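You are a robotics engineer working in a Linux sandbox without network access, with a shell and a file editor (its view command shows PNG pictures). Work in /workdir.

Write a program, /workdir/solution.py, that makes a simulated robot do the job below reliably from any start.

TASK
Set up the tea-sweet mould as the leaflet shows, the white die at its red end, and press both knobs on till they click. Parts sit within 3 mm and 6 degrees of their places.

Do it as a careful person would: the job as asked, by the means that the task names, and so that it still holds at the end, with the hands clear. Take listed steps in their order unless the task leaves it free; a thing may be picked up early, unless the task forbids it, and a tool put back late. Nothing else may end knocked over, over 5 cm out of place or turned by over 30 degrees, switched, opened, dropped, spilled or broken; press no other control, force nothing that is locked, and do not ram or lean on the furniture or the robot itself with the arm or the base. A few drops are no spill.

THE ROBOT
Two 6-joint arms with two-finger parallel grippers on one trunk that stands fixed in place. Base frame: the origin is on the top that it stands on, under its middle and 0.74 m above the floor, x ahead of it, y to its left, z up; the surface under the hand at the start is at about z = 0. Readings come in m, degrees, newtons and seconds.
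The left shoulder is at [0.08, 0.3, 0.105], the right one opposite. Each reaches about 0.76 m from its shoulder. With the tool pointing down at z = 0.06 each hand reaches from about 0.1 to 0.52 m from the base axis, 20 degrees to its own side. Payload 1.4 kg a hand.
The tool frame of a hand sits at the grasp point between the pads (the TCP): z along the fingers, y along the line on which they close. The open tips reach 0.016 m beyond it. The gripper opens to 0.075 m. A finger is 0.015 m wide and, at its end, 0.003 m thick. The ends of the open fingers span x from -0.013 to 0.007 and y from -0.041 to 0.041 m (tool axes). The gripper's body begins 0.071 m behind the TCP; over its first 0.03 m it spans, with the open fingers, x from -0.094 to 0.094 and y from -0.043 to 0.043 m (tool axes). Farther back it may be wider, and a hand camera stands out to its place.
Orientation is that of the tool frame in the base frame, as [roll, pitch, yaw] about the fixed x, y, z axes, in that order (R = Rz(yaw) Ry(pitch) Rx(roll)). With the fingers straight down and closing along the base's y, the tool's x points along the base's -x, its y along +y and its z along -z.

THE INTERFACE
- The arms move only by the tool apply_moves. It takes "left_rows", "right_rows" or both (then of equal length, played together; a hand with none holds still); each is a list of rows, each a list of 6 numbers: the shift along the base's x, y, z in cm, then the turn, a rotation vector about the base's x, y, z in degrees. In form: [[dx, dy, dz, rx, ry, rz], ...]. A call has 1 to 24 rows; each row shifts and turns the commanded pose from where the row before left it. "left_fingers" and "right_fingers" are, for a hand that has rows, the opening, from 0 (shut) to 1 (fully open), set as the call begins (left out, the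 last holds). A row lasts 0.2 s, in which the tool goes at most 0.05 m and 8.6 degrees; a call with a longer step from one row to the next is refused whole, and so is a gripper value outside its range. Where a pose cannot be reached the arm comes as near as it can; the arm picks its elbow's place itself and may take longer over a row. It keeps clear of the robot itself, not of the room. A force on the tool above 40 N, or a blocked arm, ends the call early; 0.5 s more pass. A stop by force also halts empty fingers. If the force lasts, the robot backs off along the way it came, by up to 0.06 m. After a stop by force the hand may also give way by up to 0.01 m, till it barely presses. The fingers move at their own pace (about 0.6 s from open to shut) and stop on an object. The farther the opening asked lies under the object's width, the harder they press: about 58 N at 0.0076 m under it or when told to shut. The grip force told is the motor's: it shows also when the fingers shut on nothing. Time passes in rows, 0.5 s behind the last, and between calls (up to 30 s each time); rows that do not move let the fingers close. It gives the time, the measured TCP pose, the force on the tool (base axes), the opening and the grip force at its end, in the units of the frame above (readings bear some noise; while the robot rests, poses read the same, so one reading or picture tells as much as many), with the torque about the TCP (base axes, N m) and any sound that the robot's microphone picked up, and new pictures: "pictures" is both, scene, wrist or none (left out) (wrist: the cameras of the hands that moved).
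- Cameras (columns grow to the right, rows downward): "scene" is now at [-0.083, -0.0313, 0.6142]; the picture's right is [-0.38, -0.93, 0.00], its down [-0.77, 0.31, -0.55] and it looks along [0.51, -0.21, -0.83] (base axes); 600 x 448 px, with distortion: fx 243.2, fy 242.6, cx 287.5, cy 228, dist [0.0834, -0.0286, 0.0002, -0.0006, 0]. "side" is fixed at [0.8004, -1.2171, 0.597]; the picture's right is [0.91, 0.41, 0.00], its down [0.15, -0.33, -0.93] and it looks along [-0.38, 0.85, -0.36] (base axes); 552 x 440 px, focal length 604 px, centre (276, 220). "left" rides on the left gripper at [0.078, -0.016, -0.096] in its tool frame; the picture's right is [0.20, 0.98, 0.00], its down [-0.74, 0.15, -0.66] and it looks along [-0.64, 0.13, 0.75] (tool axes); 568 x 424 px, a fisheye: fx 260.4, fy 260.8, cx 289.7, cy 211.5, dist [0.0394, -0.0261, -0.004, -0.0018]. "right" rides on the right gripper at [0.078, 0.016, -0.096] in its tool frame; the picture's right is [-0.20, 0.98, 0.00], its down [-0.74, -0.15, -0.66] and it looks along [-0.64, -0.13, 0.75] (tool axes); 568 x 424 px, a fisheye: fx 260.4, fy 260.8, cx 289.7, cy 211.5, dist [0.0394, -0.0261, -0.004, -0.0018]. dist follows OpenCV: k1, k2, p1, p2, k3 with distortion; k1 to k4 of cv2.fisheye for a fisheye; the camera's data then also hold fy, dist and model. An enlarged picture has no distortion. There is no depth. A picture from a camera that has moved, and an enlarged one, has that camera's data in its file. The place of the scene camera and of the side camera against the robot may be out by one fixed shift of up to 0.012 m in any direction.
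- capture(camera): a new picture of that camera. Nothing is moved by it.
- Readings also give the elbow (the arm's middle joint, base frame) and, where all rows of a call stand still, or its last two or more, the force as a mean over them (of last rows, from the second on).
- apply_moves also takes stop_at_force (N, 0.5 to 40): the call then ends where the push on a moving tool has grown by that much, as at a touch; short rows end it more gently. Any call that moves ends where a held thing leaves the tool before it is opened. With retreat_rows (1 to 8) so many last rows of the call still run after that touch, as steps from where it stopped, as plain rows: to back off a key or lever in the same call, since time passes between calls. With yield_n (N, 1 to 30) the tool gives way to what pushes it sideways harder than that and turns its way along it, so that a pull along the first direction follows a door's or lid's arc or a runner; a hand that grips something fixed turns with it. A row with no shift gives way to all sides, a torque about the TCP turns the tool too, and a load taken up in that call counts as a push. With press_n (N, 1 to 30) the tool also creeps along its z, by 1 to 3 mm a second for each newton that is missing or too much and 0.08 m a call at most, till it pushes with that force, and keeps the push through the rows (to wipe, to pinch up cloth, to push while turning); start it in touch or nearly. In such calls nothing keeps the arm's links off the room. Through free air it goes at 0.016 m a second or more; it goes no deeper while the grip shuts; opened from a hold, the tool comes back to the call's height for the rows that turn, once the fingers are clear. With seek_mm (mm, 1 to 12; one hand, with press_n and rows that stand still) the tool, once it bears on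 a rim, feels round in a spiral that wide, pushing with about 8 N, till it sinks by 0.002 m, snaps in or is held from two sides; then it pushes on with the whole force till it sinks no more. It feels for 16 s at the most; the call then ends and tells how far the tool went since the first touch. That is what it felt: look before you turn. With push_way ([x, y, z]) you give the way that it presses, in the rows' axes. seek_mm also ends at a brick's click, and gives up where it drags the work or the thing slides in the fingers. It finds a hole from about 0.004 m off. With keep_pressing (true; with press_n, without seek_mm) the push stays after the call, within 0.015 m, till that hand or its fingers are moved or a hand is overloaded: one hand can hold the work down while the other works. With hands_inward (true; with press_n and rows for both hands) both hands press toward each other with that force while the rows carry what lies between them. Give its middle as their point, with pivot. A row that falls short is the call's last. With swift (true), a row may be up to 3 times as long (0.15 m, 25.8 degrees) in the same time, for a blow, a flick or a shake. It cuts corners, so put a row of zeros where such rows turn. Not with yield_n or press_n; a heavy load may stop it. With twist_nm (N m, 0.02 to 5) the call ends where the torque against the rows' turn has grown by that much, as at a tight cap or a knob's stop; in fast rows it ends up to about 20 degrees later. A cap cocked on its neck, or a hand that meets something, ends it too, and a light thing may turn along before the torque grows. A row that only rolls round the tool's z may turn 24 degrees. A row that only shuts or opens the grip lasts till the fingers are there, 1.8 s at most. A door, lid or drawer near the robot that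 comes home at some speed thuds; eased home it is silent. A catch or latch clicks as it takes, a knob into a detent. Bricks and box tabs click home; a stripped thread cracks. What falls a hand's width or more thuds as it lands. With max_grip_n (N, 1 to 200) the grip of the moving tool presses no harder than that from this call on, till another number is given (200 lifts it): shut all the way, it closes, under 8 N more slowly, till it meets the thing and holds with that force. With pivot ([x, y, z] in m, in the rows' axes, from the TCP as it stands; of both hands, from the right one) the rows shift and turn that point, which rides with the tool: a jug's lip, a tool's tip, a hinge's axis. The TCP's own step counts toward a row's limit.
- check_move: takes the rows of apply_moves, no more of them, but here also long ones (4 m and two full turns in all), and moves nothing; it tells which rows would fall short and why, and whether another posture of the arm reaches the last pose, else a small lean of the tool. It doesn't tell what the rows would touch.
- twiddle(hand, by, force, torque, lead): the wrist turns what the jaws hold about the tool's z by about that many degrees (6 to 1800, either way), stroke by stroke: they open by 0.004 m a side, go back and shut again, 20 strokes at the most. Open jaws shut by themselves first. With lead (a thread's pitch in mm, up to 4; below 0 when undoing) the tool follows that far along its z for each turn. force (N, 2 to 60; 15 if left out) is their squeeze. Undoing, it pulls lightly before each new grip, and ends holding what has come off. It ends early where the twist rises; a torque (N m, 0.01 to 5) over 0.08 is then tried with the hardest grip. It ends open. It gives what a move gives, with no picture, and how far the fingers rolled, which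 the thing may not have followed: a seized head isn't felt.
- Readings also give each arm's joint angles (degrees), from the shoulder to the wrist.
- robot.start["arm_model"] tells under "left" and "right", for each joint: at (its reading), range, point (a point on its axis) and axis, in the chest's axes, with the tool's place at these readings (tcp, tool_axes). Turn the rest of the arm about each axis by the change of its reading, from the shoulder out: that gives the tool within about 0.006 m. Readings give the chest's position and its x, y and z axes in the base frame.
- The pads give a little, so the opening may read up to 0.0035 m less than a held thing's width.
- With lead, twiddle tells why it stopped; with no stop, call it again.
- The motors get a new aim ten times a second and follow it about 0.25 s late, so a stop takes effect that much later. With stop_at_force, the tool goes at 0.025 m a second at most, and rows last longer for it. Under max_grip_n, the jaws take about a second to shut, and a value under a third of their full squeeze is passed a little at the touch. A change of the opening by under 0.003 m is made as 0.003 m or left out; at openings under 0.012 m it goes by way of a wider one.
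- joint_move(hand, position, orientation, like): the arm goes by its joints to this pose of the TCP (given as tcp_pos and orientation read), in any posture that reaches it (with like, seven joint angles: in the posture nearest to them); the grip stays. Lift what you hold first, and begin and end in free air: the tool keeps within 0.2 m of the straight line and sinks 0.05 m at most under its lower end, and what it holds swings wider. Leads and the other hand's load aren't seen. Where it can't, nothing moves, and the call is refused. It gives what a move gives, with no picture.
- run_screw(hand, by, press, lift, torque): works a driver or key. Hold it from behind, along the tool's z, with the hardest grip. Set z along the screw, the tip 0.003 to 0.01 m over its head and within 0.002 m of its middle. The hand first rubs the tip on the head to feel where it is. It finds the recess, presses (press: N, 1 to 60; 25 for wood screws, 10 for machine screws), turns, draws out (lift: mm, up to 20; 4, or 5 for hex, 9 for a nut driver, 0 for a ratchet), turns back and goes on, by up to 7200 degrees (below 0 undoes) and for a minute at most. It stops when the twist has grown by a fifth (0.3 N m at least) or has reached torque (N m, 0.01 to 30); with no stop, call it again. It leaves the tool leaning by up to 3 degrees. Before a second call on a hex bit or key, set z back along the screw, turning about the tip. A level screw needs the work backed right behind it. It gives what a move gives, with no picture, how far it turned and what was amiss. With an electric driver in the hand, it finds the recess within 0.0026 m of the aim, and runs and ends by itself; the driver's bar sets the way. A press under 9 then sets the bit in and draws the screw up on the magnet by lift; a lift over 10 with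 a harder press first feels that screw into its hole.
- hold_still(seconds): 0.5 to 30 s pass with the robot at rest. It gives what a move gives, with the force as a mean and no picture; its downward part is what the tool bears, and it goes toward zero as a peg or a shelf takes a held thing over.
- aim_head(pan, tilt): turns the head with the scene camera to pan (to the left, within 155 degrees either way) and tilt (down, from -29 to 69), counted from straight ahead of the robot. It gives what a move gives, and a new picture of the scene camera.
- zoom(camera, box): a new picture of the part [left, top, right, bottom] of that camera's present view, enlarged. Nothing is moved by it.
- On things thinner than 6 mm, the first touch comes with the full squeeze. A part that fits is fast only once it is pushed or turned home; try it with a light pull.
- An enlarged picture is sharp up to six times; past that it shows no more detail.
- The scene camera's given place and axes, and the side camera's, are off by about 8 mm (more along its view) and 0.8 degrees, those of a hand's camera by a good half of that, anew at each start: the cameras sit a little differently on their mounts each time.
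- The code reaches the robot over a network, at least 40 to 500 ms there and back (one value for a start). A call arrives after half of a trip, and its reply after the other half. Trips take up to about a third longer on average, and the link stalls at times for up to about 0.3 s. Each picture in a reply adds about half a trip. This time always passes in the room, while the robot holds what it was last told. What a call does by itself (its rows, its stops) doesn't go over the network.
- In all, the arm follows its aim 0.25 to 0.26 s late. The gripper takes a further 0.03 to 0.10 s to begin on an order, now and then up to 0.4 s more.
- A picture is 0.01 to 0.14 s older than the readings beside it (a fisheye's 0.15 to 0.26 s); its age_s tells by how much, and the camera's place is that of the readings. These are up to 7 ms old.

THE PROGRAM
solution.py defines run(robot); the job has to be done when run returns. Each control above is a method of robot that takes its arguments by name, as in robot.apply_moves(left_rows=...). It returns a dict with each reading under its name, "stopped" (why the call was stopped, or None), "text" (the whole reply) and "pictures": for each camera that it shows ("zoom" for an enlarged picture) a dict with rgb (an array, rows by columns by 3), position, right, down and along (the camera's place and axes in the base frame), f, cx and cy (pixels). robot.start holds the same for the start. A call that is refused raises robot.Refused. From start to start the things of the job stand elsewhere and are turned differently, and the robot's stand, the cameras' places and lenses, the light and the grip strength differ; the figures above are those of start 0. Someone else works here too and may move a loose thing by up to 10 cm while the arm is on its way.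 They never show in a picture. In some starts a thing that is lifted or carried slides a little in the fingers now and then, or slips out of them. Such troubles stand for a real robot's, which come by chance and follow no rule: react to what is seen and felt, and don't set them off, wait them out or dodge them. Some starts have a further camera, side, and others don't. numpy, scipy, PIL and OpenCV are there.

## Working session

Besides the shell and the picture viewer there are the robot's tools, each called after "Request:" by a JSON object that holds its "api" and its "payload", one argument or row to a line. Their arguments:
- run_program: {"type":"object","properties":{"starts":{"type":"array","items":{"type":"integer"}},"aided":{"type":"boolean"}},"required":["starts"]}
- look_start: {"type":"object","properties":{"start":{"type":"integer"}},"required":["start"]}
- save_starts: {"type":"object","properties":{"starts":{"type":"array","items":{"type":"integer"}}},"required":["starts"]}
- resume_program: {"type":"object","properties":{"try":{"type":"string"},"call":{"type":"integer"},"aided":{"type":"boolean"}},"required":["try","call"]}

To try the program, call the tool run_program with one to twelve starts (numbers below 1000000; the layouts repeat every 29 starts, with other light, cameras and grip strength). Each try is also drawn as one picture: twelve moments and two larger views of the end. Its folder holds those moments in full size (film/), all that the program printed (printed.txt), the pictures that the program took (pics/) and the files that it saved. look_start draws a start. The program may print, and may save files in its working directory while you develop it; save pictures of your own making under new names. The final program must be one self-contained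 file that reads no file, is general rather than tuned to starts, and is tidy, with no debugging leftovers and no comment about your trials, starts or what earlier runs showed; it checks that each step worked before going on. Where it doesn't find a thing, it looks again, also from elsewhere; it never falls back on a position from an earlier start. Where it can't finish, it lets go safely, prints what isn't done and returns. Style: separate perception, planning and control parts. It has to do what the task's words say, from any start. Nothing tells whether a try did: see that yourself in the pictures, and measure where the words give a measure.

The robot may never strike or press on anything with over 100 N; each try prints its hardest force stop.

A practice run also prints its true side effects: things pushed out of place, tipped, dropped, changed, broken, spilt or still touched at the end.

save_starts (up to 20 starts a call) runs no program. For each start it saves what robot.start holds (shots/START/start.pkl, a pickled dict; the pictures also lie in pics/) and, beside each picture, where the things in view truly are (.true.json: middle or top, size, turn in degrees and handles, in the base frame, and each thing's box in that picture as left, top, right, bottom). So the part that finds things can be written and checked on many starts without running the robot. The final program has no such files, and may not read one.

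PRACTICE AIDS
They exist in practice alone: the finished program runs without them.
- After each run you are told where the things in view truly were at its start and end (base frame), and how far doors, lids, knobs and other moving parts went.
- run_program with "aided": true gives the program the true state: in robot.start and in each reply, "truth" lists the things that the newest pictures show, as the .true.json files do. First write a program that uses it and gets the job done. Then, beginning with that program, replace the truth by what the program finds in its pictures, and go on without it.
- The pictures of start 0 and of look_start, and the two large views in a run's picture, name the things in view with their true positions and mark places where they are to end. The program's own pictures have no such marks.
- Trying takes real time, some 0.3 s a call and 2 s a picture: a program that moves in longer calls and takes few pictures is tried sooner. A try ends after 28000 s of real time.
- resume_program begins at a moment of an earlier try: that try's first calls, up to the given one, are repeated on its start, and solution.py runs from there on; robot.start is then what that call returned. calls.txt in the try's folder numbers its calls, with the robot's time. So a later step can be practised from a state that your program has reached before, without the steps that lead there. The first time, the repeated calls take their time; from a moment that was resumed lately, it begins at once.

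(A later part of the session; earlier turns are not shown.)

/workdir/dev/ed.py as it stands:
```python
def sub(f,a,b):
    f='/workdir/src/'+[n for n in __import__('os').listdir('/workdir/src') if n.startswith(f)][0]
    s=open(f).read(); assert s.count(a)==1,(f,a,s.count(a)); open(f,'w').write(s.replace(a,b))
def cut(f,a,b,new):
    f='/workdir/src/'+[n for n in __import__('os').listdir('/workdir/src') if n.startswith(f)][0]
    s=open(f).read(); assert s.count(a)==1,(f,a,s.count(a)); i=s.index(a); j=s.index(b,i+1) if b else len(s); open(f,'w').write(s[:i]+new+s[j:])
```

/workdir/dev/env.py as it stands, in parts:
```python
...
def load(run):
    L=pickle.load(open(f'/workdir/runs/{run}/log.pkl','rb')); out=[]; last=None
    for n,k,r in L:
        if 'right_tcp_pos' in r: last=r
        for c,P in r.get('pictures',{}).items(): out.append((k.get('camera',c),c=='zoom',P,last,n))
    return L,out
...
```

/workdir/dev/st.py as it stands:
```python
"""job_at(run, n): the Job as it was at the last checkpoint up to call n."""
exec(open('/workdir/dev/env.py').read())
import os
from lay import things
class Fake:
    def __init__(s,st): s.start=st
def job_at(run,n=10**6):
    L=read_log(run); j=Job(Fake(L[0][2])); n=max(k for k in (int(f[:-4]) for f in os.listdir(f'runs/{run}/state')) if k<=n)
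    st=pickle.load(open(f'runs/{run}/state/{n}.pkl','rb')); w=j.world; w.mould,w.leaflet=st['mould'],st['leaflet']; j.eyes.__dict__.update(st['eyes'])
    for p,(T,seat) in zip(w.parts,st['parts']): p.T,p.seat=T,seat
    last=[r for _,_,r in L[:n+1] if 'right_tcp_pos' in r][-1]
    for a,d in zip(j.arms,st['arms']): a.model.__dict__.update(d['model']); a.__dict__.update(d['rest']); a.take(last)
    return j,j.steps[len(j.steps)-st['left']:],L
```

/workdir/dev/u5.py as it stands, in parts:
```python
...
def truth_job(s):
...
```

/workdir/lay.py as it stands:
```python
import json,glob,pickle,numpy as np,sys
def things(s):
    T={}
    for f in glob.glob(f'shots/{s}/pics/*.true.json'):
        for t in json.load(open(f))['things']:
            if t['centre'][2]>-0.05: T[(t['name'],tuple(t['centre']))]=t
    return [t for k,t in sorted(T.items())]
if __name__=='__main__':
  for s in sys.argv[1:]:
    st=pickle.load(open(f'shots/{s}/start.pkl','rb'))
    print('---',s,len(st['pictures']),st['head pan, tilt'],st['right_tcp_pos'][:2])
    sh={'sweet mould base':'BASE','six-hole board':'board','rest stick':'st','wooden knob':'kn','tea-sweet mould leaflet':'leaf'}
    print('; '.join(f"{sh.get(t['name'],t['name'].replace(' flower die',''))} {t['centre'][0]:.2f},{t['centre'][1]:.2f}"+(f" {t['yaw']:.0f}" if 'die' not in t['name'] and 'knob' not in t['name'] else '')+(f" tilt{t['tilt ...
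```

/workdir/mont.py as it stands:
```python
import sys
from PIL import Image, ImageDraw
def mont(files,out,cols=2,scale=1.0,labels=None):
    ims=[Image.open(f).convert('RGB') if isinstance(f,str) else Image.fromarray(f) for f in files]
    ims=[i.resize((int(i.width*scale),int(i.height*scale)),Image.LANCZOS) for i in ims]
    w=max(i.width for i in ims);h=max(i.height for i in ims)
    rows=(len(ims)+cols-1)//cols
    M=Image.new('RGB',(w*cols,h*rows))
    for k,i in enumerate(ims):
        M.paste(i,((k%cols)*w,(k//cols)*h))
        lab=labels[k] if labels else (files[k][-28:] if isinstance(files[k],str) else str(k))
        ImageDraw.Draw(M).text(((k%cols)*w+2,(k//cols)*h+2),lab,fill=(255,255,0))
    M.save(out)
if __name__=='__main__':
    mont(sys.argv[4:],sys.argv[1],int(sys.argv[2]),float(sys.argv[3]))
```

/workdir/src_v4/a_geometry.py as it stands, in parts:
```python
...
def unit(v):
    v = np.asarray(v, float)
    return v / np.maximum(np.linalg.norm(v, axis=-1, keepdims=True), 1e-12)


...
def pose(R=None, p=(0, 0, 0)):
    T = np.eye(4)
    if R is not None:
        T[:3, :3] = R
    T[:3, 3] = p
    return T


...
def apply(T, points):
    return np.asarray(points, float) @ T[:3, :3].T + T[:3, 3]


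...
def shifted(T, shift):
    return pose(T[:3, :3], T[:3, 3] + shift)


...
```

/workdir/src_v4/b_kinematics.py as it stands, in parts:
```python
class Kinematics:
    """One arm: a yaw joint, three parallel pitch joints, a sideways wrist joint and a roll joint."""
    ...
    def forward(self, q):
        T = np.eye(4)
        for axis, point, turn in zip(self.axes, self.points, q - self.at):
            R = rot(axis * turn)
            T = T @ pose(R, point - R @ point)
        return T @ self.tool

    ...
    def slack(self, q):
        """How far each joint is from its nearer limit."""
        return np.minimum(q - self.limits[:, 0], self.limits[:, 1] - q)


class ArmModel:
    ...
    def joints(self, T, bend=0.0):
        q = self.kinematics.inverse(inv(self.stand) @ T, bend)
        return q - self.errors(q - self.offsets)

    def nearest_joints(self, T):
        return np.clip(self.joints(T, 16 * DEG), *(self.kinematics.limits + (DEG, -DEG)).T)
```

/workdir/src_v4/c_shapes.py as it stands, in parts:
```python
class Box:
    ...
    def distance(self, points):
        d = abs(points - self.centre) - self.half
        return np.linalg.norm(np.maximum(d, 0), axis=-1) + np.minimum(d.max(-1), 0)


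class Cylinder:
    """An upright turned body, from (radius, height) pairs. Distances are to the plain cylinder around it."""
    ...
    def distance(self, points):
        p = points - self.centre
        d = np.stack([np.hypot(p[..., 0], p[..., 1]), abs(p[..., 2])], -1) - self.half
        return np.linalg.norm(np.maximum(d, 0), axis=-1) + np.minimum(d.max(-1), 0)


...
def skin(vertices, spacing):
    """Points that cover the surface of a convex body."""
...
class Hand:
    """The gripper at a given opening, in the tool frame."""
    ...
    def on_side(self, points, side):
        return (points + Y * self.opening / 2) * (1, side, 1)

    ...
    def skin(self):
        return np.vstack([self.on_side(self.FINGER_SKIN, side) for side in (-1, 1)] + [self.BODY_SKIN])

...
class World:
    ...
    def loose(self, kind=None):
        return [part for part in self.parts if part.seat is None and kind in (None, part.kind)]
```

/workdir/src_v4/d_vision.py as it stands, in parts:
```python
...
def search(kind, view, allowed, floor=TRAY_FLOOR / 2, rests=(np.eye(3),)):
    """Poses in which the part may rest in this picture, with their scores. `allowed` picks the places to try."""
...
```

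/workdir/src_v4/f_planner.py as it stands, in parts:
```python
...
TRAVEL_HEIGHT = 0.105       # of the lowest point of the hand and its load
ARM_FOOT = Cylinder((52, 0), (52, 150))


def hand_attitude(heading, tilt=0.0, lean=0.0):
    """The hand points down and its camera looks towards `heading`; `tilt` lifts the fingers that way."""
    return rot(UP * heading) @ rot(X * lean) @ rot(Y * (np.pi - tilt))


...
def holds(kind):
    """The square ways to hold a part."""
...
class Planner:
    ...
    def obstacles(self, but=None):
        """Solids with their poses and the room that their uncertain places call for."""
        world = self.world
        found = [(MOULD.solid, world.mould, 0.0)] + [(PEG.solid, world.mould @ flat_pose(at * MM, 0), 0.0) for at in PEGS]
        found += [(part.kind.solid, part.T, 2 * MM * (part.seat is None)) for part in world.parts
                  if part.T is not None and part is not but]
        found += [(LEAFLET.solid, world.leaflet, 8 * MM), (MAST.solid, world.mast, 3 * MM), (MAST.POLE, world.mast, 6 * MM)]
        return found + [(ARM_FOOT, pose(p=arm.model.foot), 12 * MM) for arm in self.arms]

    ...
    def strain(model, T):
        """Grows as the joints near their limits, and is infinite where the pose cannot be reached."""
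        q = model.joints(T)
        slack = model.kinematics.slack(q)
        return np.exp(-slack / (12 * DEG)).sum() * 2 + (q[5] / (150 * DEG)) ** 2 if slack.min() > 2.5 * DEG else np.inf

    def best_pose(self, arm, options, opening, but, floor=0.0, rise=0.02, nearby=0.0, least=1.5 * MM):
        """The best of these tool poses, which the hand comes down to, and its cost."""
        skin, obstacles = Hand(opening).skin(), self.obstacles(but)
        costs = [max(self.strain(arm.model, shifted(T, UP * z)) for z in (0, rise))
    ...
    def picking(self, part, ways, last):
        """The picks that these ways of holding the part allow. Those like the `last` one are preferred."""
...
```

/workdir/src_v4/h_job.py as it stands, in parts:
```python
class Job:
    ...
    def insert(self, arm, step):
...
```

```bash
cd /workdir; cat > dev/z2.py <<'E'
exec(open('/workdir/dev/st.py').read())
import re
out,kd=pickle.load(open('runs/017_start153/self.pkl','rb'))
K=Kinematics.__new__(Kinematics); K.__dict__.update(kd)
sk=Hand(MAX_OPENING).skin()
B=[]
for path,t in out:
    m=re.search(r'\(row (\d+): ([^;]*); short by ([\d.]+)',t)
    if not m: B.append((None,path[-1],t[:60])); continue
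    i=int(m[1])-1
    if 'body' not in m[2] or i<4: print('other',i,m[2]); continue
    B.append((float(m[3]),path[i],path[i-1]))
print(len(B),sum(b[0] is None for b in B))
pickle.dump(B,open('dev/selfB.pkl','wb'))
for s,q,p in B[:60]:
    T=K.forward(q); P=apply(T,sk)-K.foot; r=np.hypot(P[:,0],P[:,1]); k=r.argmin()
    print(s,np.degrees(q).round(0),'tcp r %.0f z %.0f'%(np.linalg.norm((T[:3,3]-K.foot)[:2])*1000,T[2,3]*1000),'min r %.0f at z %.0f'%(r[k]*1000,P[k,2]*1000),(sk[k]*1000).round())
E
python dev/z2.py
```

```text
260 3
0.008 [-43. -29. 150.  59.  90.  40.] tcp r 104 z 21 min r 55 at z 73 [  8. -66. -52.]
0.004 [ -11.  -32.  139.   79.   71. -107.] tcp r 120 z 69 min r 54 at z 128 [-31.  66. -52.]
0.01 [-11. -18. 132.  78.  91.  -6.] tcp r 96 z 85 min r 11 at z 198 [106.  21. -93.]
0.011 [-67.  17. 135.  64. 119. -34.] tcp r 152 z 23 min r 96 at z 65 [  8.  66. -52.]
0.005 [ -8. -34. 141.  71. 110.  84.] tcp r 128 z 63 min r 60 at z 109 [  8. -66. -52.]
0.008 [-81.  16. 129.  70.  85.   7.] tcp r 112 z 22 min r 73 at z 159 [106. -28. -93.]
0.005 [-79. -10. 130.  71.  95. -26.] tcp r 136 z 69 min r 64 at z 182 [106.  28. -93.]
0.01 [-23. -37. 138.  80. 102. -82.] tcp r 128 z 98 min r 46 at z 140 [-47.  66. -52.]
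0.006 [  1.   5. 134.  75.  98. -12.] tcp r 88 z 51 min r 45 at z 188 [106.  28. -93.]
0.006 [-70.   1. 127.  73. 102. -28.] tcp r 144 z 62 min r 92 at z 191 [106.  28. -93.]
0.005 [-72. -11. 131.  85.  89.   1.] tcp r 72 z 95 min r 19 at z 224 [106.   7. -93.]
0.004 [-53.  21. 125.  79.  95.  -5.] tcp r 104 z 46 min r 83 at z 39 [ 7. 38. 16.]
0.005 [-54. -10. 130.  83.  83.  16.] tcp r 88 z 91 min r 30 at z 220 [106. -28. -93.]
0.004 [-74. -14. 139.  54.  90. -23.] tcp r 152 z 27 min r 54 at z 120 [106.  28. -93.]
0.003 [ 16. -31. 135.  76.  90. -51.] tcp r 112 z 90 min r 51 at z 142 [  8.  66. -52.]
0.004 [-113.  -25.  146.   60.   90.   28.] tcp r 112 z 32 min r 43 at z 148 [  83.  -28. -115.]
0.008 [-13.  -7. 145.  63. 103. -30.] tcp r 96 z 24 min r 52 at z 75 [  8.  66. -52.]
0.01 [-73. -23. 145.  58.  90.  57.] tcp r 136 z 27 min r 72 at z 79 [  8. -66. -52.]
0.005 [-63.  19. 130.  74.  76.  14.] tcp r 104 z 36 min r 65 at z 30 [  7. -40.  16.]
0.004 [ -8.  -7. 144.  67.  85.  11.] tcp r 64 z 28 min r 7 at z 158 [106. -28. -93.]
0.006 [ -5. -37. 136.  81.  90. -80.] tcp r 112 z 96 min r 44 at z 148 [-31.  66. -52.]
0.006 [-50. -28. 138.  70.  90.  13.] tcp r 104 z 70 min r 4 at z 170 [  98.  -28. -100.]
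None [  13.  -31.  136.   83.   72. -116.] tcp r 120 z 81 min r 49 at z 151 [-63.  66. -52.]
0.003 [-42. -15. 131.  77.  91.  -4.] tcp r 104 z 83 min r 20 at z 196 [106.   7. -93.]
0.007 [-26. -11. 131.  83. 101. -24.] tcp r 96 z 95 min r 52 at z 234 [ 106.   28. -104.]
0.008 [-66. -11. 131.  83. 100. -23.] tcp r 96 z 94 min r 51 at z 223 [106.  28. -93.]
None [  9. -35. 134.  85.  99. 110.] tcp r 120 z 98 min r 42 at z 161 [-63. -66. -52.]
0.005 [-34.  -9. 135.  84.  70.  31.] tcp r 104 z 98 min r 51 at z 145 [  8. -66. -52.]
0.003 [ 23. -27. 145.  62.  90. -60.] tcp r 128 z 39 min r 63 at z 91 [  8.  66. -52.]
0.005 [ 28. -27. 147.  64. 101. -67.] tcp r 128 z 41 min r 60 at z 89 [-16.  66. -52.]
0.005 [-41. -24. 146.  48.  92.  12.] tcp r 152 z 23 min r 23 at z 126 [ 106.  -28. -123.]
0.003 [  3.  20. 133.  71.  97.  -7.] tcp r 80 z 22 min r 55 at z 16 [ 7. 38. 16.]
0.004 [-38. -23. 140.  78.  70.  53.] tcp r 120 z 87 min r 51 at z 155 [  8. -66. -71.]
0.005 [-114.  -34.  134.   79.   90.   25.] tcp r 88 z 97 min r 26 at z 190 [ 76. -28. -93.]
0.006 [-52. -28. 145.  63.  90.  42.] tcp r 112 z 39 min r 59 at z 91 [  8. -66. -52.]
0.004 [ -0. -32. 145.  62.  99.  60.] tcp r 128 z 43 min r 61 at z 112 [  8. -66. -71.]
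0.01 [-33. -29. 134.  65.  88. -12.] tcp r 144 z 85 min r 15 at z 188 [ 106.   28. -123.]
0.006 [-60. -22. 134.  78.  84.  28.] tcp r 96 z 85 min r 46 at z 225 [  91.  -28. -123.]
0.005 [-10. -32. 145.  68.  90. -91.] tcp r 136 z 50 min r 62 at z 102 [-47.  66. -52.]
0.011 [-40. -26. 146.  42.  82. -23.] tcp r 184 z 32 min r 51 at z 111 [ 106.   28. -123.]
0.004 [ -7.  -2. 147.  60. 115. -43.] tcp r 128 z 23 min r 61 at z 71 [  8.  66. -52.]
0.005 [-16.   9. 139.  68.  86.   6.] tcp r 72 z 21 min r 34 at z 158 [106. -28. -93.]
0.008 [-116.  -12.  142.   75.   65.   42.] tcp r 120 z 72 min r 52 at z 119 [  8. -66. -52.]
0.008 [-55. -14. 142.  62.  96. -28.] tcp r 112 z 30 min r 56 at z 142 [ 98.  28. -93.]
0.004 [-56.   1. 146.  68.  59.  37.] tcp r 128 z 50 min r 58 at z 93 [  8. -66. -52.]
0.003 [-55. -17. 132.  77.  90.   1.] tcp r 96 z 82 min r 16 at z 195 [106.   7. -93.]
0.005 [  6. -20. 130.  82.  90.  -1.] tcp r 88 z 100 min r 5 at z 213 [106.   7. -93.]
0.006 [-88. -33. 136.  77.  90.  57.] tcp r 112 z 90 min r 47 at z 142 [  8. -66. -52.]
0.007 [ 14. -22. 133.  81.  94. -21.] tcp r 88 z 94 min r 29 at z 226 [  91.   28. -115.]
0.004 [ 40.   9. 141.  70. 113. -25.] tcp r 104 z 40 min r 54 at z 82 [  8.  66. -52.]
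0.004 [-96. -36. 149.  52.  76. -43.] tcp r 144 z 33 min r 66 at z 119 [  76.   28. -119.]
0.009 [-14. -18. 142.  71. 110. -51.] tcp r 128 z 65 min r 61 at z 133 [  8.  66. -71.]
0.006 [-75.  -0. 136.  75.  72.  28.] tcp r 112 z 62 min r 69 at z 109 [  8. -66. -52.]
0.006 [-66. -31. 144.  69. 102. -83.] tcp r 144 z 66 min r 65 at z 107 [-47.  66. -52.]
0.004 [-81.  -2. 130.  73. 105. -35.] tcp r 144 z 67 min r 99 at z 118 [  8.  66. -52.]
0.005 [-108.   10.  129.   80.   66.   27.] tcp r 136 z 74 min r 93 at z 67 [  7. -40.  16.]
0.009 [-101.  -17.  133.   76.   90.   -0.] tcp r 96 z 80 min r 14 at z 193 [106.   7. -93.]
0.006 [-93. -55. 141.  76. 100.  29.] tcp r 80 z 90 min r 14 at z 201 [  28.  -20. -128.]
0.006 [-41. -37. 136.  82.  80. -92.] tcp r 112 z 93 min r 45 at z 150 [-31.  66. -52.]
0.009 [-132.  -10.  146.   55.   68.   62.] tcp r 160 z 26 min r 91 at z 66 [-16. -66. -52.]
```

```bash
cd /workdir; python mont.py v/m.png 2 1 runs/016_start153/film/09_898s.png runs/016_start153/pics/$(ls runs/016_start153/pics | grep right.png | tail -1); python -c "
import cv2; print(cv2.imread('/workdir/v/m.png').shape)"; ls shots/8/pics
```

```text
(424, 1280, 3)
000_left.json
000_left.png
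000_left.true.json
000_right.json
000_right.png
000_right.true.json
000_scene.json
000_scene.png
000_scene.true.json
000_side.json
000_side.png
000_side.true.json
```

View /workdir/v/m.png

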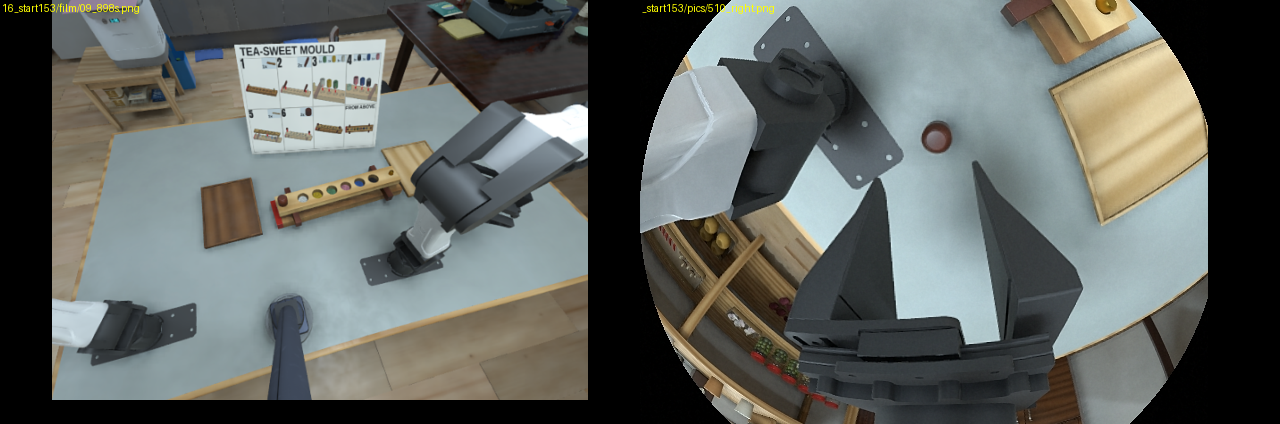

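```bash
cd /workdir; cat > dev/z3.py <<'E'
exec(open('/workdir/dev/st.py').read())
out,kd=pickle.load(open('runs/017_start153/self.pkl','rb'))
K=Kinematics.__new__(Kinematics); K.__dict__.update(kd)
B=[b for b in pickle.load(open('dev/selfB.pkl','rb')) if b[0] is not None]
h=Hand(MAX_OPENING); sk=np.vstack([h.on_side(h.FINGER_SKIN,s) for s in(-1,1)]+[skin(b,.012) for b in (h.PALM,h.MOTOR)])
cam=np.vstack([skin(b,.012) for b in (h.CAMERA,h.BRACKET)])
P=[apply(K.forward(p),sk)-K.foot for s,q,p in B]   # last good row
def dist(hx,hy,hz,R):
    b=Box((2*hx,2*hy,2*hz)); c=Cylinder((R,0),(R,140))
    return np.array([[b.distance(p).min(),c.distance(p).min()] for p in P])*1000
from scipy.optimize import minimize
best=[]
for hx in (36,45):
  for hy in (80,100,110):
    for hz in (20,45,65,80):
      for R in (30,40,50):
        d=dist(hx,hy,hz,R).min(1); best.append((np.percentile(d,85)-np.percentile(d,15),hx,hy,hz,R,np.percentile(d,[0,5,25,50,75,95,100]).round()))
for b in sorted(best,key=lambda b:b[0])[:8]: print(b)
_,hx,hy,hz,R,_=min(best,key=lambda b:b[0]); d=dist(hx,hy,hz,R)
for i in np.argsort(-d.min(1))[:25]:
    T=K.forward(B[i][2]); print(d[i].round(),np.degrees(B[i][2]).round(),((T[:3,3]-K.foot)*1000).round())
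E
python dev/z3.py
```

```text
(21.673204081034072, 36, 100, 65, 50, array([ -7.,  -2.,   3.,   9.,  16.,  68., 103.]))
(23.23878918445601, 45, 100, 65, 50, array([-10.,  -6.,  -0.,   8.,  15.,  67., 103.]))
(23.546706820343136, 36, 100, 45, 50, array([ -7.,   1.,   8.,  12.,  18.,  68., 103.]))
(23.732578252025714, 36, 100, 80, 50, array([-19.,  -7.,  -0.,   8.,  15.,  66., 103.]))
(24.540122307073332, 36, 80, 45, 40, array([  2.,   8.,  15.,  22.,  30.,  79., 113.]))
(24.803713787520845, 45, 100, 45, 50, array([ -8.,  -3.,   5.,  12.,  18.,  68., 103.]))
(24.847709468741215, 36, 110, 65, 50, array([-11.,  -6.,   0.,   8.,  16.,  66., 103.]))
(24.94146745636023, 36, 110, 45, 50, array([-11.,  -3.,   5.,  11.,  18.,  67., 103.]))
[115. 103.] [  3. -23. 142.  42.  83. -19.] [199.  17.  40.]
[112.  94.] [  6. -23. 133.  60.  88. -11.] [167.  14.  76.]
[90. 92.] [-40. -24. 145.  41.  82. -23.] [ 151. -119.   32.]
[96. 89.] [  6. -15. 133.  62.  90. -12.] [152.   6.  59.]
[88. 88.] [  9. -12. 136.  56.  90. -19.] [160.  11.  35.]
[79. 78.] [-13.  -5. 132.  65.  91.  -3.] [132. -35.  43.]
[93. 78.] [-20. -15. 137.  58.  90. -21.] [137. -67.  40.]
[77. 99.] [-73. -29. 134.  55.  87.  -7.] [  56. -175.   88.]
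[75. 96.] [-110.  -29.  139.   50.   92.    4.] [ -63. -173.   69.]
[74. 79.] [-33. -27. 133.  64.  88. -12.] [126. -85.  85.]
[92. 72.] [ 17. -24. 145.  49.  93.  16.] [144.  47.  27.]
[ 71. 110.] [-54. -16. 138.  48.  90.  -3.] [ 109. -149.   36.]
[ 70. 103.] [-100.  -26.  141.   46.   92.    6.] [ -35. -189.   54.]
[87. 67.] [ -6. -31. 135.  66.  91.   4.] [135. -14.  85.]
[79. 67.] [  1.  -5. 135.  62.  93. -13.] [135. -16.  30.]
[73. 65.] [ -0. -10. 133.  69.  90.  -1.] [120.  -1.  56.]
[95. 65.] [ -9. -27. 135.  63.  86. -25.] [149. -29.  77.]
[71. 62.] [  5. -17. 139.  58.  90. -27.] [144.  -7.  37.]
[62. 74.] [-48. -16. 135.  60.  90. -23.] [  88. -124.   50.]
[60. 82.] [-86. -33. 138.  56.  92.   6.] [  10. -168.   82.]
[66. 57.] [-18.  -6. 137.  60.  95. -23.] [116. -71.  25.]
[56. 93.] [-35. -14. 136.  58.  90.   4.] [126. -85.  40.]
[52. 55.] [-13.   6. 133.  65.  90.   0.] [109. -24.  20.]
[50. 79.] [-59. -18. 134.  64.  90. -14.] [  65. -128.   62.]
[55. 45.] [-14. -35. 141.  64.  92.  13.] [117. -25.  67.]
```

```bash
cd /workdir; cat > dev/z3.py <<'E'
exec(open('/workdir/dev/st.py').read())
out,kd=pickle.load(open('runs/017_start153/self.pkl','rb'))
K=Kinematics.__new__(Kinematics); K.__dict__.update(kd)
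B=[b for b in pickle.load(open('dev/selfB.pkl','rb')) if b[0] is not None]
h=Hand(MAX_OPENING); sk=np.vstack([h.on_side(h.FINGER_SKIN,s) for s in(-1,1)]+[skin(b,.012) for b in (h.PALM,h.MOTOR)])
cam=np.vstack([skin(Box((24,24,24),(90,16,-108)).vertices,.008)])
b=Box((72,200,130)); c=Cylinder((50,0),(50,140))
rows=[]
for s,q,p in B:
    T=K.forward(p); P=apply(T,sk)-K.foot; C=apply(T,cam)-K.foot
    # arm plane coordinates
    w=apply(T,K.wrist_in_tool)-K.foot; o=unit(w*(1,1,0)); side=np.cross(UP,o)
    cc=C.mean(0); up=np.array([np.sin(p[1]+4.4*DEG*0),0,np.cos(p[1])])
    loc=np.array([cc@o-.02,cc@side,cc[2]-.105]); al=loc@up; ac=loc[0]*up[2]-loc[2]*up[0]
    rows.append((min(b.distance(P).min(),c.distance(P).min())*1000,cc@o*1000,cc@side*1000,cc[2]*1000,al*1000,ac*1000,b.distance(C).min()*1000,*np.degrees(p)))
rows=np.array(rows); np.set_printoptions(precision=0)
print(rows[np.argsort(-rows[:,0])][:60])
print(); r=rows[rows[:,0]<20]; print(r[np.argsort(np.hypot(r[:,5],r[:,2]))][:25])
E
python dev/z3.py
```

```text
[[ 103.   80.  -21.  112.  -17.   58.   46.    3.  -23.  142.   42.   83.  -19.]
 [  94.   59.   -8.  168.   43.   60.   89.    6.  -23.  133.   60.   88.  -11.]
 [  90.   74.  -30.  103.  -24.   49.   22.  -40.  -24.  145.   41.   82.  -23.]
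 [  89.   60.  -13.  168.   50.   55.   90.    6.  -15.  133.   62.   90.  -12.]
 [  88.   69.  -30.  144.   28.   56.   69.    9.  -12.  136.   56.   90.  -19.]
 [  78.   69.    8.  168.   59.   55.   95.  -13.   -5.  132.   65.   91.   -3.]
 [  78.   61.  -33.  149.   32.   51.   71.  -20.  -15.  137.   58.   90.  -21.]
 [  77.   61.    2.  160.   28.   62.   79.  -73.  -29.  134.   55.   87.   -7.]
 [  75.   63.   24.  140.   10.   55.   59. -110.  -29.  139.   50.   92.    4.]
 [  74.   43.  -10.  176.   53.   53.   97.  -33.  -27.  133.   64.   88.  -12.]
 [  72.   52.   48.  118.   -1.   35.   38.   17.  -24.  145.   49.   93.   16.]
 [  71.   75.   10.  127.    6.   59.   47.  -54.  -16.  138.   48.   90.   -3.]
 [  70.   72.   27.  126.   -4.   56.   45. -100.  -26.  141.   46.   92.    6.]
 [  67.   29.   24.  177.   57.   45.   97.   -6.  -31.  135.   66.   91.    4.]
 [  67.   67.  -18.  156.   47.   51.   82.    1.   -5.  135.   62.   93.  -13.]
 [  65.   54.   14.  181.   69.   47.  105.   -0.  -10.  133.   69.   90.   -1.]
 [  65.   48.  -38.  169.   45.   53.   89.   -9.  -27.  135.   63.   86.  -25.]
 [  62.   55.  -47.  146.   29.   45.   68.    5.  -17.  139.   58.   90.  -27.]
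 [  62.   62.  -39.  159.   41.   55.   81.  -48.  -16.  135.   60.   90.  -23.]
 [  60.   48.   28.  153.   25.   50.   72.  -86.  -33.  138.   56.   92.    6.]
 [  57.   66.  -44.  151.   41.   50.   73.  -18.   -6.  137.   60.   95.  -23.]
 [  56.   63.   26.  149.   33.   52.   73.  -35.  -14.  136.   58.   90.    4.]
 [  52.   76.   17.  157.   58.   50.   88.  -13.    6.  133.   65.   90.    0.]
 [  50.   52.  -18.  171.   53.   51.   93.  -59.  -18.  134.   64.   90.  -14.]
 [  45.   18.   43.  159.   45.   29.   79.  -14.  -35.  141.   64.   92.   13.]
 [  44.   44.   48.  123.    5.   29.   44.  -25.  -27.  145.   51.   93.   15.]
 [  44.   37.    0.  211.   97.   45.  131.  -11.  -16.  130.   77.   91.   -6.]
 [  42.   36.   -2.  219.  105.   47.  139.   17.  -16.  129.   79.   91.   -7.]
 [  42.   30.   12.  225.  111.   46.  145.    6.  -18.  129.   81.   90.   -1.]
 [  40.   46.  -29.  170.   47.   52.   91.  -70.  -27.  134.   63.   86.  -21.]
 [  39.   66.   -1.  202.   96.   48.  124.   -0.   -1.  130.   76.   93.   -6.]
 [  39.   60.   19.  195.   89.   43.  117.   -2.   -2.  132.   75.   89.    1.]
 [  38.   58.   42.  115.   -5.   39.   41.  -41.  -21.  144.   47.   92.   12.]
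 [  36.   59.    6.  222.  114.   48.  143.    1.   -5.  128.   82.   92.   -3.]
 [  32.   68.  -29.  181.   76.   47.  103.   33.    1.  133.   70.   97.  -16.]
 [  32.   70.  -39.  136.   20.   55.   58.  -74.  -12.  138.   54.   90.  -23.]
 [  27.   81.   -2.  192.   96.   47.  119.   -0.    9.  130.   76.   94.   -6.]
 [  24.   75.    5.  214.  113.   46.  137.  -12.    5.  129.   82.   93.   -4.]
 [  23.   30.   17.  216.  103.   44.  136.  -29.  -18.  131.   79.   90.    0.]
 [  21.   37.  -74.  141.   25.   31.   63.  -19.  -25.  145.   60.   90.  -40.]
 [  21.   73. -110.  148.   16.   66.   91.   22.  -25.  144.   61.   90.  -61.]
 [  21.  121.  134.  162.    0.  116.  148.  -29.  -29.  143.   67.   90.   75.]
 [  20.   44.  -50.  140.   15.   40.   59.  -88.  -36.  141.   58.   78.  -35.]
 [  20.  125. -135.  158.   -7.  118.  104.  -11.  -30.  144.   66.   90.  -92.]
 [  20.   67.    5.  211.  104.   50.  131.  -31.   -2.  128.   79.   92.   -4.]
 [  19.   25.  -34.  206.   93.   38.  126.   17.  -19.  134.   77.   94.  -20.]
 [  19.   76. -126.  160.   28.   73.   96.   12.  -24.  147.   61.  101.  -67.]
 [  19.  157.  121.  138.  -41.  135.  124.    1.  -30.  144.   67.  100.   93.]
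 [  18.   96.  114.  135.  -12.   80.   73.    0.  -30.  144.   61.   99.   60.]
 [  18.   91. -113.  131.  -12.   74.   62.  -37.  -30.  145.   62.   80.  -74.]
 [  18.   71. -101.  145.    9.   65.   87.   25.  -30.  142.   64.   81.  -62.]
 [  18.   14.   22.  207.   92.   43.  129. -110.  -28.  132.   76.   90.    3.]
 [  18.  162.  120.  112.  -62.  128.  120.   -0.  -29.  149.   61.  100.   96.]
 [  18.   77. -129.  167.   31.   78.  116.   27.  -25.  146.   63.  101.  -69.]
 [  18.   20.   73.  195.   76.   47.  117.   -5.  -32.  136.   75.   90.   26.]
 [  18.   76.  -18.  190.   91.   45.  113.   24.    8.  132.   75.   98.  -11.]
 [  18.  139.  108.  135.  -38.  116.  119.   -9.  -32.  140.   70.  110.   84.]
 [  17.  126.  144.  148.   -9.  114.  135.  -19.  -27.  152.   57.   78.   80.]
 [  17.  182.  127.  153.  -40.  165.  174.  -15.  -30.  145.   65.   90.  104.]
 [  17.   25.  -40.  219.  105.   45.  139.   14.  -21.  132.   80.   95.  -22.]]

[[  13.    8.   33.  207.   99.   30.  127.    4.  -24.  136.   79.   89.    7.]
 [   8.   63.  -14.  184.   79.   43.  102.  -38.   -0.  133.   72.   95.  -11.]
 [  10.   85.   20.  171.   84.   41.  101.  -12.   18.  133.   74.   89.    1.]
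 [   9.   54.  -20.  204.   96.   42.  122.  -44.   -5.  132.   77.   96.  -13.]
 [   0.   38.   16.  205.   92.   44.  125. -101.  -15.  131.   76.   90.   -0.]
 [   1.   66.    1.  193.   88.   47.  112.  -42.   -0.  131.   74.   92.   -5.]
 [  13.   44.   19.  232.  121.   44.  150.  -72.   -9.  129.   85.   89.    1.]
 [   9.   92.  -13.  174.   89.   46.  102.   23.   19.  131.   74.   98.   -8.]
 [  18.   76.  -18.  190.   91.   45.  113.   24.    8.  132.   75.   98.  -11.]
 [  10.   58.   -2.  226.  117.   48.  144.  -76.   -5.  127.   83.   93.   -6.]
 [  18.   14.   22.  207.   92.   43.  129. -110.  -28.  132.   76.   90.    3.]
 [  -1.   83.  -26.  184.   93.   41.  109.   33.   15.  133.   75.  102.  -13.]
 [  12.   94.   -9.  163.   81.   48.   98.    2.   21.  131.   72.   97.   -7.]
 [  12.   45.    5.  208.   94.   49.  128.  -42.  -14.  129.   76.   91.   -4.]
 [   2.   39.   19.  207.   94.   45.  127.  -55.  -15.  131.   76.   90.    1.]
 [  15.   74.  -22.  192.   93.   44.  116.    0.    7.  132.   76.   99.  -13.]
 [  13.   17.   46.  168.   60.   18.   87.  -15.  -20.  143.   68.   87.   12.]
 [  11.   76.  -19.  206.  105.   46.  123.  -45.    5.  130.   79.   98.  -11.]
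 [  16.   51.  -29.  204.   95.   41.  123.   -2.   -6.  133.   77.   97.  -16.]
 [  20.   67.    5.  211.  104.   50.  131.  -31.   -2.  128.   79.   92.   -4.]
 [  11.   69.   34.  162.   65.   38.   88.  -16.   10.  137.   68.   86.    6.]
 [  19.   25.  -34.  206.   93.   38.  126.   17.  -19.  134.   77.   94.  -20.]
 [   1.   76.   13.  164.   64.   50.   84.  -49.    5.  133.   67.   90.   -1.]
 [  -2.   36.   47.  165.   59.   22.   84.   -7.   -5.  143.   67.   85.   12.]
 [   6.  102.   -9.  214.  126.   52.  134.  -44.   15.  125.   85.   97.   -7.]]
```

```bash
cd /workdir; cat > dev/z3.py <<'E'
exec(open('/workdir/dev/st.py').read())
out,kd=pickle.load(open('runs/017_start153/self.pkl','rb'))
K=Kinematics.__new__(Kinematics); K.__dict__.update(kd)
B=[b for b in pickle.load(open('dev/selfB.pkl','rb')) if b[0] is not None]
h=Hand(MAX_OPENING); sk=np.vstack([h.on_side(h.FINGER_SKIN,s) for s in(-1,1)]+[skin(h.PALM,.016)])
D=[]
for s,q,p in B:
    p=q+(p-q)*min(s/.008,1)   # about the boundary
    T=K.forward(p); P=apply(T,sk)-K.foot; cc=apply(T,(.09,.016,-.108))-K.foot
    w=apply(T,K.wrist_in_tool)-K.foot; o=unit(w*(1,1,0)); up=o*np.sin(p[1])+UP*np.cos(p[1]); v=cc-o*.02-UP*.105
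    D.append((P,np.linalg.norm(v-up*max(v@up,0))*1000,p))
cam=np.array([d[1] for d in D]); print(np.sort(cam).round()[:130])
rest=[d for d in D if d[1]>66]; print(len(rest))
res=[]
for hx in (30,36,45):
  for hy in (70,85,100):
    for hz in (20,45,65,80):
      b=Box((2*hx,2*hy,2*hz)); db=np.array([b.distance(d[0]).min() for d in rest])*1000
      for R in (15,25,35,45):
       for H in (110,130,150):
        c=Cylinder((R,0),(R,H)); dc=np.array([c.distance(d[0]).min() for d in rest])*1000
        d=np.minimum(db,dc); res.append((np.percentile(d,97)-np.percentile(d,20),hx,hy,hz,R,H,np.percentile(d,[0,5,25,50,75,95,100]).round()))
for b in sorted(res,key=lambda b:b[0])[:8]: print(b)
E
python dev/z3.py; python - <<'E'
import sys; sys.path.insert(0,'/workdir')
from lay import things
import numpy as np
for s in range(29):
    for t in things(s):
        for f in ((.06,-.3),(.06,.3)):
            d=np.array(t['centre'][:2])-f
            if np.linalg.norm(d)<.19: print(s,t['name'],(d*1000).round(),round(np.linalg.norm(d)*1000))
E
```

```text
[44. 45. 45. 45. 45. 45. 46. 46. 46. 46. 46. 46. 46. 46. 46. 46. 46. 46. 47. 47. 47. 47. 47. 47. 48. 48. 49. 50. 50. 50. 50. 50. 50. 51. 51. 51. 52. 52. 52. 52. 53. 53. 54. 54. 55. 56. 56. 56. 56.
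 56. 56. 57. 57. 57. 58. 58. 58. 58. 59. 59. 59. 59. 59. 59. 60. 60. 60. 61. 61. 61. 61. 62. 62. 63. 63. 63. 63. 64. 64. 64. 64. 65. 66. 67. 67. 69. 69. 70. 71. 72. 72. 73. 73. 73. 73. 74. 74. 74.
 75. 76. 76. 77. 77. 78. 79. 80. 80. 81. 81. 81. 82. 82. 83. 84. 85. 86. 86. 86. 88. 89. 89. 90. 90. 91. 92. 94. 95. 95. 97. 97.]
174
(11.900969173541947, 30, 100, 45, 45, 130, array([-2.,  4., 10., 13., 17., 21., 23.]))
(13.261076905337186, 30, 85, 45, 45, 110, array([-2., 10., 15., 19., 22., 26., 30.]))
(13.329684282444102, 30, 100, 20, 35, 110, array([-2., 10., 23., 28., 31., 33., 39.]))
(13.344376564703005, 30, 100, 45, 45, 110, array([-2.,  4., 11., 17., 20., 23., 25.]))
(13.56606907486087, 30, 100, 45, 45, 150, array([-2.,  3.,  9., 12., 17., 21., 23.]))
(14.675032450601854, 30, 100, 20, 35, 130, array([-2., 10., 20., 24., 29., 33., 39.]))
(14.886894775244503, 36, 100, 20, 35, 130, array([-2.,  7., 19., 23., 29., 32., 39.]))
(15.117755805114271, 36, 100, 20, 35, 110, array([-2.,  7., 20., 28., 31., 33., 39.]))
5 wooden knob [174. -18.] 175
8 wooden knob [ 72. -96.] 120
10 wooden knob [116. -33.] 121
11 wooden knob [ 89. -34.] 95
15 wooden knob [120.  64.] 136
16 sweet mould base [174.  54.] 182
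19 wooden knob [ 83. -90.] 122
21 blue flower die [161. -90.] 184
25 wooden knob [118. -10.] 118
```

```bash
cd /workdir/dev; python - <<'E'
from ed import *
sub('f_','''ARM_FOOT = Cylinder((52, 0), (52, 150))
''','''ARM_FOOT = Cylinder((45, 0), (45, 130))
ARM_PLATE = Box((60, 200, 90))
JAWS = np.vstack([Hand(45 * MM).on_side(Hand.FINGER_SKIN[::2], side) for side in (-1, 1)] + [skin(Hand.PALM, 16 * MM)])
''')
sub('f_','''def hand_attitude(''','''def elbow_room(model, q):
    """What is left of the room that the robot keeps between a hand and the foot and upper arm of its own arm."""
    if q[2] < 115 * DEG:
        return np.inf
    arm = model.kinematics
    T = shifted(arm.forward(q), -arm.foot)
    out = unit(apply(T, arm.wrist_in_tool) * (1, 1, 0))
    upper = out * np.sin(q[1]) + UP * np.cos(q[1])
    camera = apply(T @ model.given_mount, (0, 0, -16 * MM)) - out * arm.shoulder.imag - UP * arm.shoulder.real
    points = apply(T, JAWS)
    return min(min(ARM_FOOT.distance(points).min(), ARM_PLATE.distance(points).min()) - 18 * MM,
               np.linalg.norm(camera - upper * max(camera @ upper, 0)) - 62 * MM)


def hand_attitude(''')
sub('f_','''        return found + [(ARM_FOOT, pose(p=arm.model.foot), 12 * MM) for arm in self.arms]''','''        return found + [(ARM_FOOT, pose(p=arm.model.foot), 10 * MM) for arm in self.arms]''')
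sub('f_','''        slack = model.kinematics.slack(q)
        return np.exp(-slack / (12 * DEG)).sum() * 2 + (q[5] / (150 * DEG)) ** 2 if slack.min() > 2.5 * DEG else np.inf
''','''        slack = model.kinematics.slack(q)
        if slack.min() < 2.5 * DEG:
            return np.inf
        room = elbow_room(model, q)
        return 2 * np.exp(-slack / (12 * DEG)).sum() + (q[5] / (150 * DEG)) ** 2 + (3 * np.exp(-room / (6 * MM)) if room > -3 * MM else np.inf)
''')
E
cd ..; cat > dev/z4.py <<'E'
exec(open('/workdir/dev/u5.py').read().split("if __name__")[0])
rng=np.random.default_rng(1)
for s in (8,10,11,15,19,25):
    j=truth_job(s); a=j.arms[0]; step=j.steps[-1]
    p=min(j.world.loose(KNOB),key=lambda p:np.linalg.norm(p.T[:3,3]-a.model.foot))
    for k in range(5):
        if k: a.model.offsets=rng.normal(size=6)*JOINT_SPREAD
        t0=time.time(); picks=sorted(j.planner.picking(p,holds(KNOB),None),key=lambda x:x.cost)
        print(s,np.degrees(a.model.offsets[3:]).round(),[(x.arm.hand[0],round(np.degrees(np.arcsin(x.hold[0,2]))),round(x.cost,1),[round(min(elbow_room(x.arm.model,x.arm.model.nearest_joints(shifted(x.pick,UP*z))),1)*1000) for z in(0,.03,.065)],round(np.degrees(x.arm.model.joints(x.pick)[5]))) for x in picks[:4]],round(time.time()-t0,1))
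E
python dev/z4.py
```

```text
8 [0. 0. 0.] [('r', 0, 0.9, [12, 12, 14], -44), ('r', -12, 1.1, [14, 14, 23], -35), ('r', -25, 2.0, [13, 13, 22], -27), ('r', 10, 2.9, [3, 5, 7], -53)] 0.2
8 [-4.  1.  2.] [('r', -12, 2.8, [3, 3, 15], -36), ('r', 0, 3.4, [1, 0, 5], -45), ('r', -25, 3.9, [3, 3, 18], -29), ('r', -35, 7.9, [0, 1, 6], -12)] 0.2
8 [1. 0. 2.] [('r', 0, 0.7, [17, 16, 17], -45), ('r', -12, 0.9, [18, 18, 26], -37), ('r', -25, 1.8, [18, 18, 27], -29), ('r', 10, 2.1, [7, 8, 10], -55)] 0.2
8 [ 2.  0. -1.] [('r', 0, 0.7, [17, 17, 18], -43), ('r', -12, 0.9, [14, 19, 27], -34), ('r', -25, 2.0, [11, 15, 20], -26), ('r', 10, 2.1, [7, 8, 11], -52)] 0.2
8 [-1.  2.  4.] [('r', -12, 1.1, [13, 13, 21], -38), ('r', 0, 1.2, [10, 10, 12], -47), ('r', -25, 2.2, [12, 12, 26], -31), ('r', 10, 3.3, [2, 3, 5], -56)] 0.2
10 [0. 0. 0.] [('r', -12, 0.9, [23, 23, 24], 35), ('r', 0, 1.0, [13, 13, 14], 44), ('r', -25, 1.7, [32, 32, 32], 28), ('r', 10, 2.1, [8, 8, 10], 82)] 0.3
10 [-1.  0.  1.] [('r', -12, 1.0, [18, 19, 21], 34), ('r', 0, 1.4, [8, 9, 11], 43), ('r', -25, 1.7, [26, 26, 27], 27), ('r', -35, 2.8, [19, 24, 25], 28)] 0.3
10 [6. 1. 2.] [('r', 0, 0.6, [31, 31, 34], 41), ('r', -12, 0.7, [36, 41, 42], 33), ('r', 10, 1.1, [20, 21, 27], 51), ('r', -25, 1.5, [27, 36, 37], 33)] 0.3
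10 [ 0. -2. -2.] [('r', -12, 0.9, [23, 24, 25], 37), ('r', 0, 0.9, [14, 15, 16], 46), ('r', -25, 1.7, [31, 31, 31], 30), ('r', 10, 1.9, [10, 10, 12], 84)] 0.3
10 [ 0.  0. -2.] [('r', -12, 0.9, [23, 23, 25], 37), ('r', 0, 1.0, [13, 14, 15], 45), ('r', -25, 1.7, [32, 33, 33], 29), ('r', 10, 2.0, [9, 9, 11], 84)] 0.3
11 [0. 0. 0.] [('r', -25, 2.8, [11, 12, 12], 15), ('r', -35, 3.1, [13, 12, 12], 12)] 0.2
11 [-2.  1. -2.] [('r', -25, 3.6, [6, 6, 6], 17), ('r', -35, 3.6, [8, 9, 13], 9)] 0.2
11 [-0. -2. -1.] [('r', -25, 2.7, [13, 13, 14], 16), ('r', -35, 3.1, [13, 13, 14], 13)] 0.2
11 [-3.  0. -2.] [('r', -35, 4.5, [4, 4, 10], 9), ('r', -25, 6.4, [-2, 2, 3], 10)] 0.2
11 [ 1.  2. -1.] [('r', -25, 2.8, [11, 11, 12], 16), ('r', -35, 3.1, [11, 11, 12], 13)] 0.2
15 [0. 0. 0.] [('r', 0, 0.5, [21, 27, 32], -41), ('r', -12, 0.7, [23, 31, 32], -43), ('r', 10, 0.7, [21, 22, 24], 48), ('l', 30, 1.6, [1000, 1000, 1000], 8)] 0.3
15 [ 3. -1. -5.] [('r', 0, 0.5, [32, 33, 33], -48), ('r', -12, 0.6, [27, 35, 40], -38), ('r', 10, 0.7, [30, 30, 34], 53), ('r', 20, 1.4, [21, 21, 28], 63)] 0.3
15 [ 1. -2. -4.] [('r', 0, 0.5, [27, 27, 28], -49), ('r', -12, 0.7, [28, 35, 36], -39), ('r', 10, 0.7, [25, 26, 29], 52), ('r', 20, 1.5, [22, 22, 23], 78)] 0.3
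15 [-0.  1.  2.] [('r', 0, 0.5, [23, 29, 30], -42), ('r', -12, 0.7, [22, 29, 30], -45), ('r', 10, 0.8, [19, 20, 23], 46), ('l', 30, 1.6, [1000, 1000, 1000], 8)] 0.3
15 [-1.  2. -8.] [('r', 0, 0.6, [20, 20, 21], -45), ('r', -12, 0.8, [18, 24, 29], -35), ('r', 10, 0.8, [20, 21, 22], 56), ('l', 30, 1.6, [1000, 1000, 1000], 8)] 0.3
19 [0. 0. 0.] [('r', -12, 0.8, [21, 21, 23], -37), ('r', 0, 0.9, [13, 13, 15], -46), ('r', -25, 1.8, [16, 20, 26], -29), ('r', 10, 2.2, [6, 7, 8], -56)] 0.2
19 [ 1. -1.  3.] [('r', -12, 0.8, [19, 19, 23], -40), ('r', 0, 0.9, [13, 14, 15], -49), ('r', -25, 1.8, [19, 19, 29], -32), ('r', 10, 2.1, [7, 8, 9], -59)] 0.2
19 [ 1. -1. -5.] [('r', 0, 0.6, [18, 20, 21], -41), ('r', -12, 0.9, [19, 19, 19], -42), ('r', 10, 1.6, [10, 12, 14], -51), ('r', -25, 1.9, [14, 14, 27], 12)] 0.2
19 [ 0. -0.  3.] [('r', -12, 0.9, [18, 18, 23], -40), ('r', 0, 0.9, [13, 14, 15], -49), ('r', -25, 1.8, [18, 18, 29], -32), ('r', 10, 2.1, [7, 8, 9], -59)] 0.2
19 [ 1. -2.  2.] [('r', 0, 0.7, [16, 17, 18], -49), ('r', -12, 0.8, [22, 22, 26], -40), ('r', 10, 1.7, [9, 10, 12], -58), ('r', -25, 1.7, [22, 22, 31], -32)] 0.2
25 [0. 0. 0.] [('r', 0, 1.4, [10, 10, 11], 45), ('r', -12, 1.6, [10, 10, 12], 46), ('r', -25, 2.0, [17, 17, 18], 36), ('r', 10, 2.7, [5, 5, 8], -84)] 0.3
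25 [ 2.  4. -4.] [('r', -12, 1.3, [12, 13, 15], 49), ('r', 0, 1.4, [10, 11, 13], 48), ('r', -25, 1.9, [18, 19, 21], 39), ('r', 10, 2.5, [6, 8, 10], 87)] 0.3
25 [-2. -1.  2.] [('r', -12, 2.1, [12, 13, 15], 34), ('r', -25, 2.4, [10, 10, 12], 34), ('r', 0, 2.7, [3, 3, 5], -47), ('r', -35, 3.1, [17, 17, 18], 27)] 0.3
25 [-3. -0. -3.] [('r', -12, 2.3, [11, 11, 15], 39), ('r', -25, 2.4, [11, 11, 15], 39), ('r', -35, 3.1, [18, 18, 21], 33), ('r', 0, 3.3, [1, 1, 5], -41)] 0.3
25 [ 4. -0. -0.] [('r', 0, 0.8, [21, 22, 23], 45), ('r', -12, 1.0, [19, 20, 21], 46), ('r', 10, 1.5, [17, 17, 19], -83), ('r', -25, 1.7, [25, 25, 26], 36)] 0.3
```

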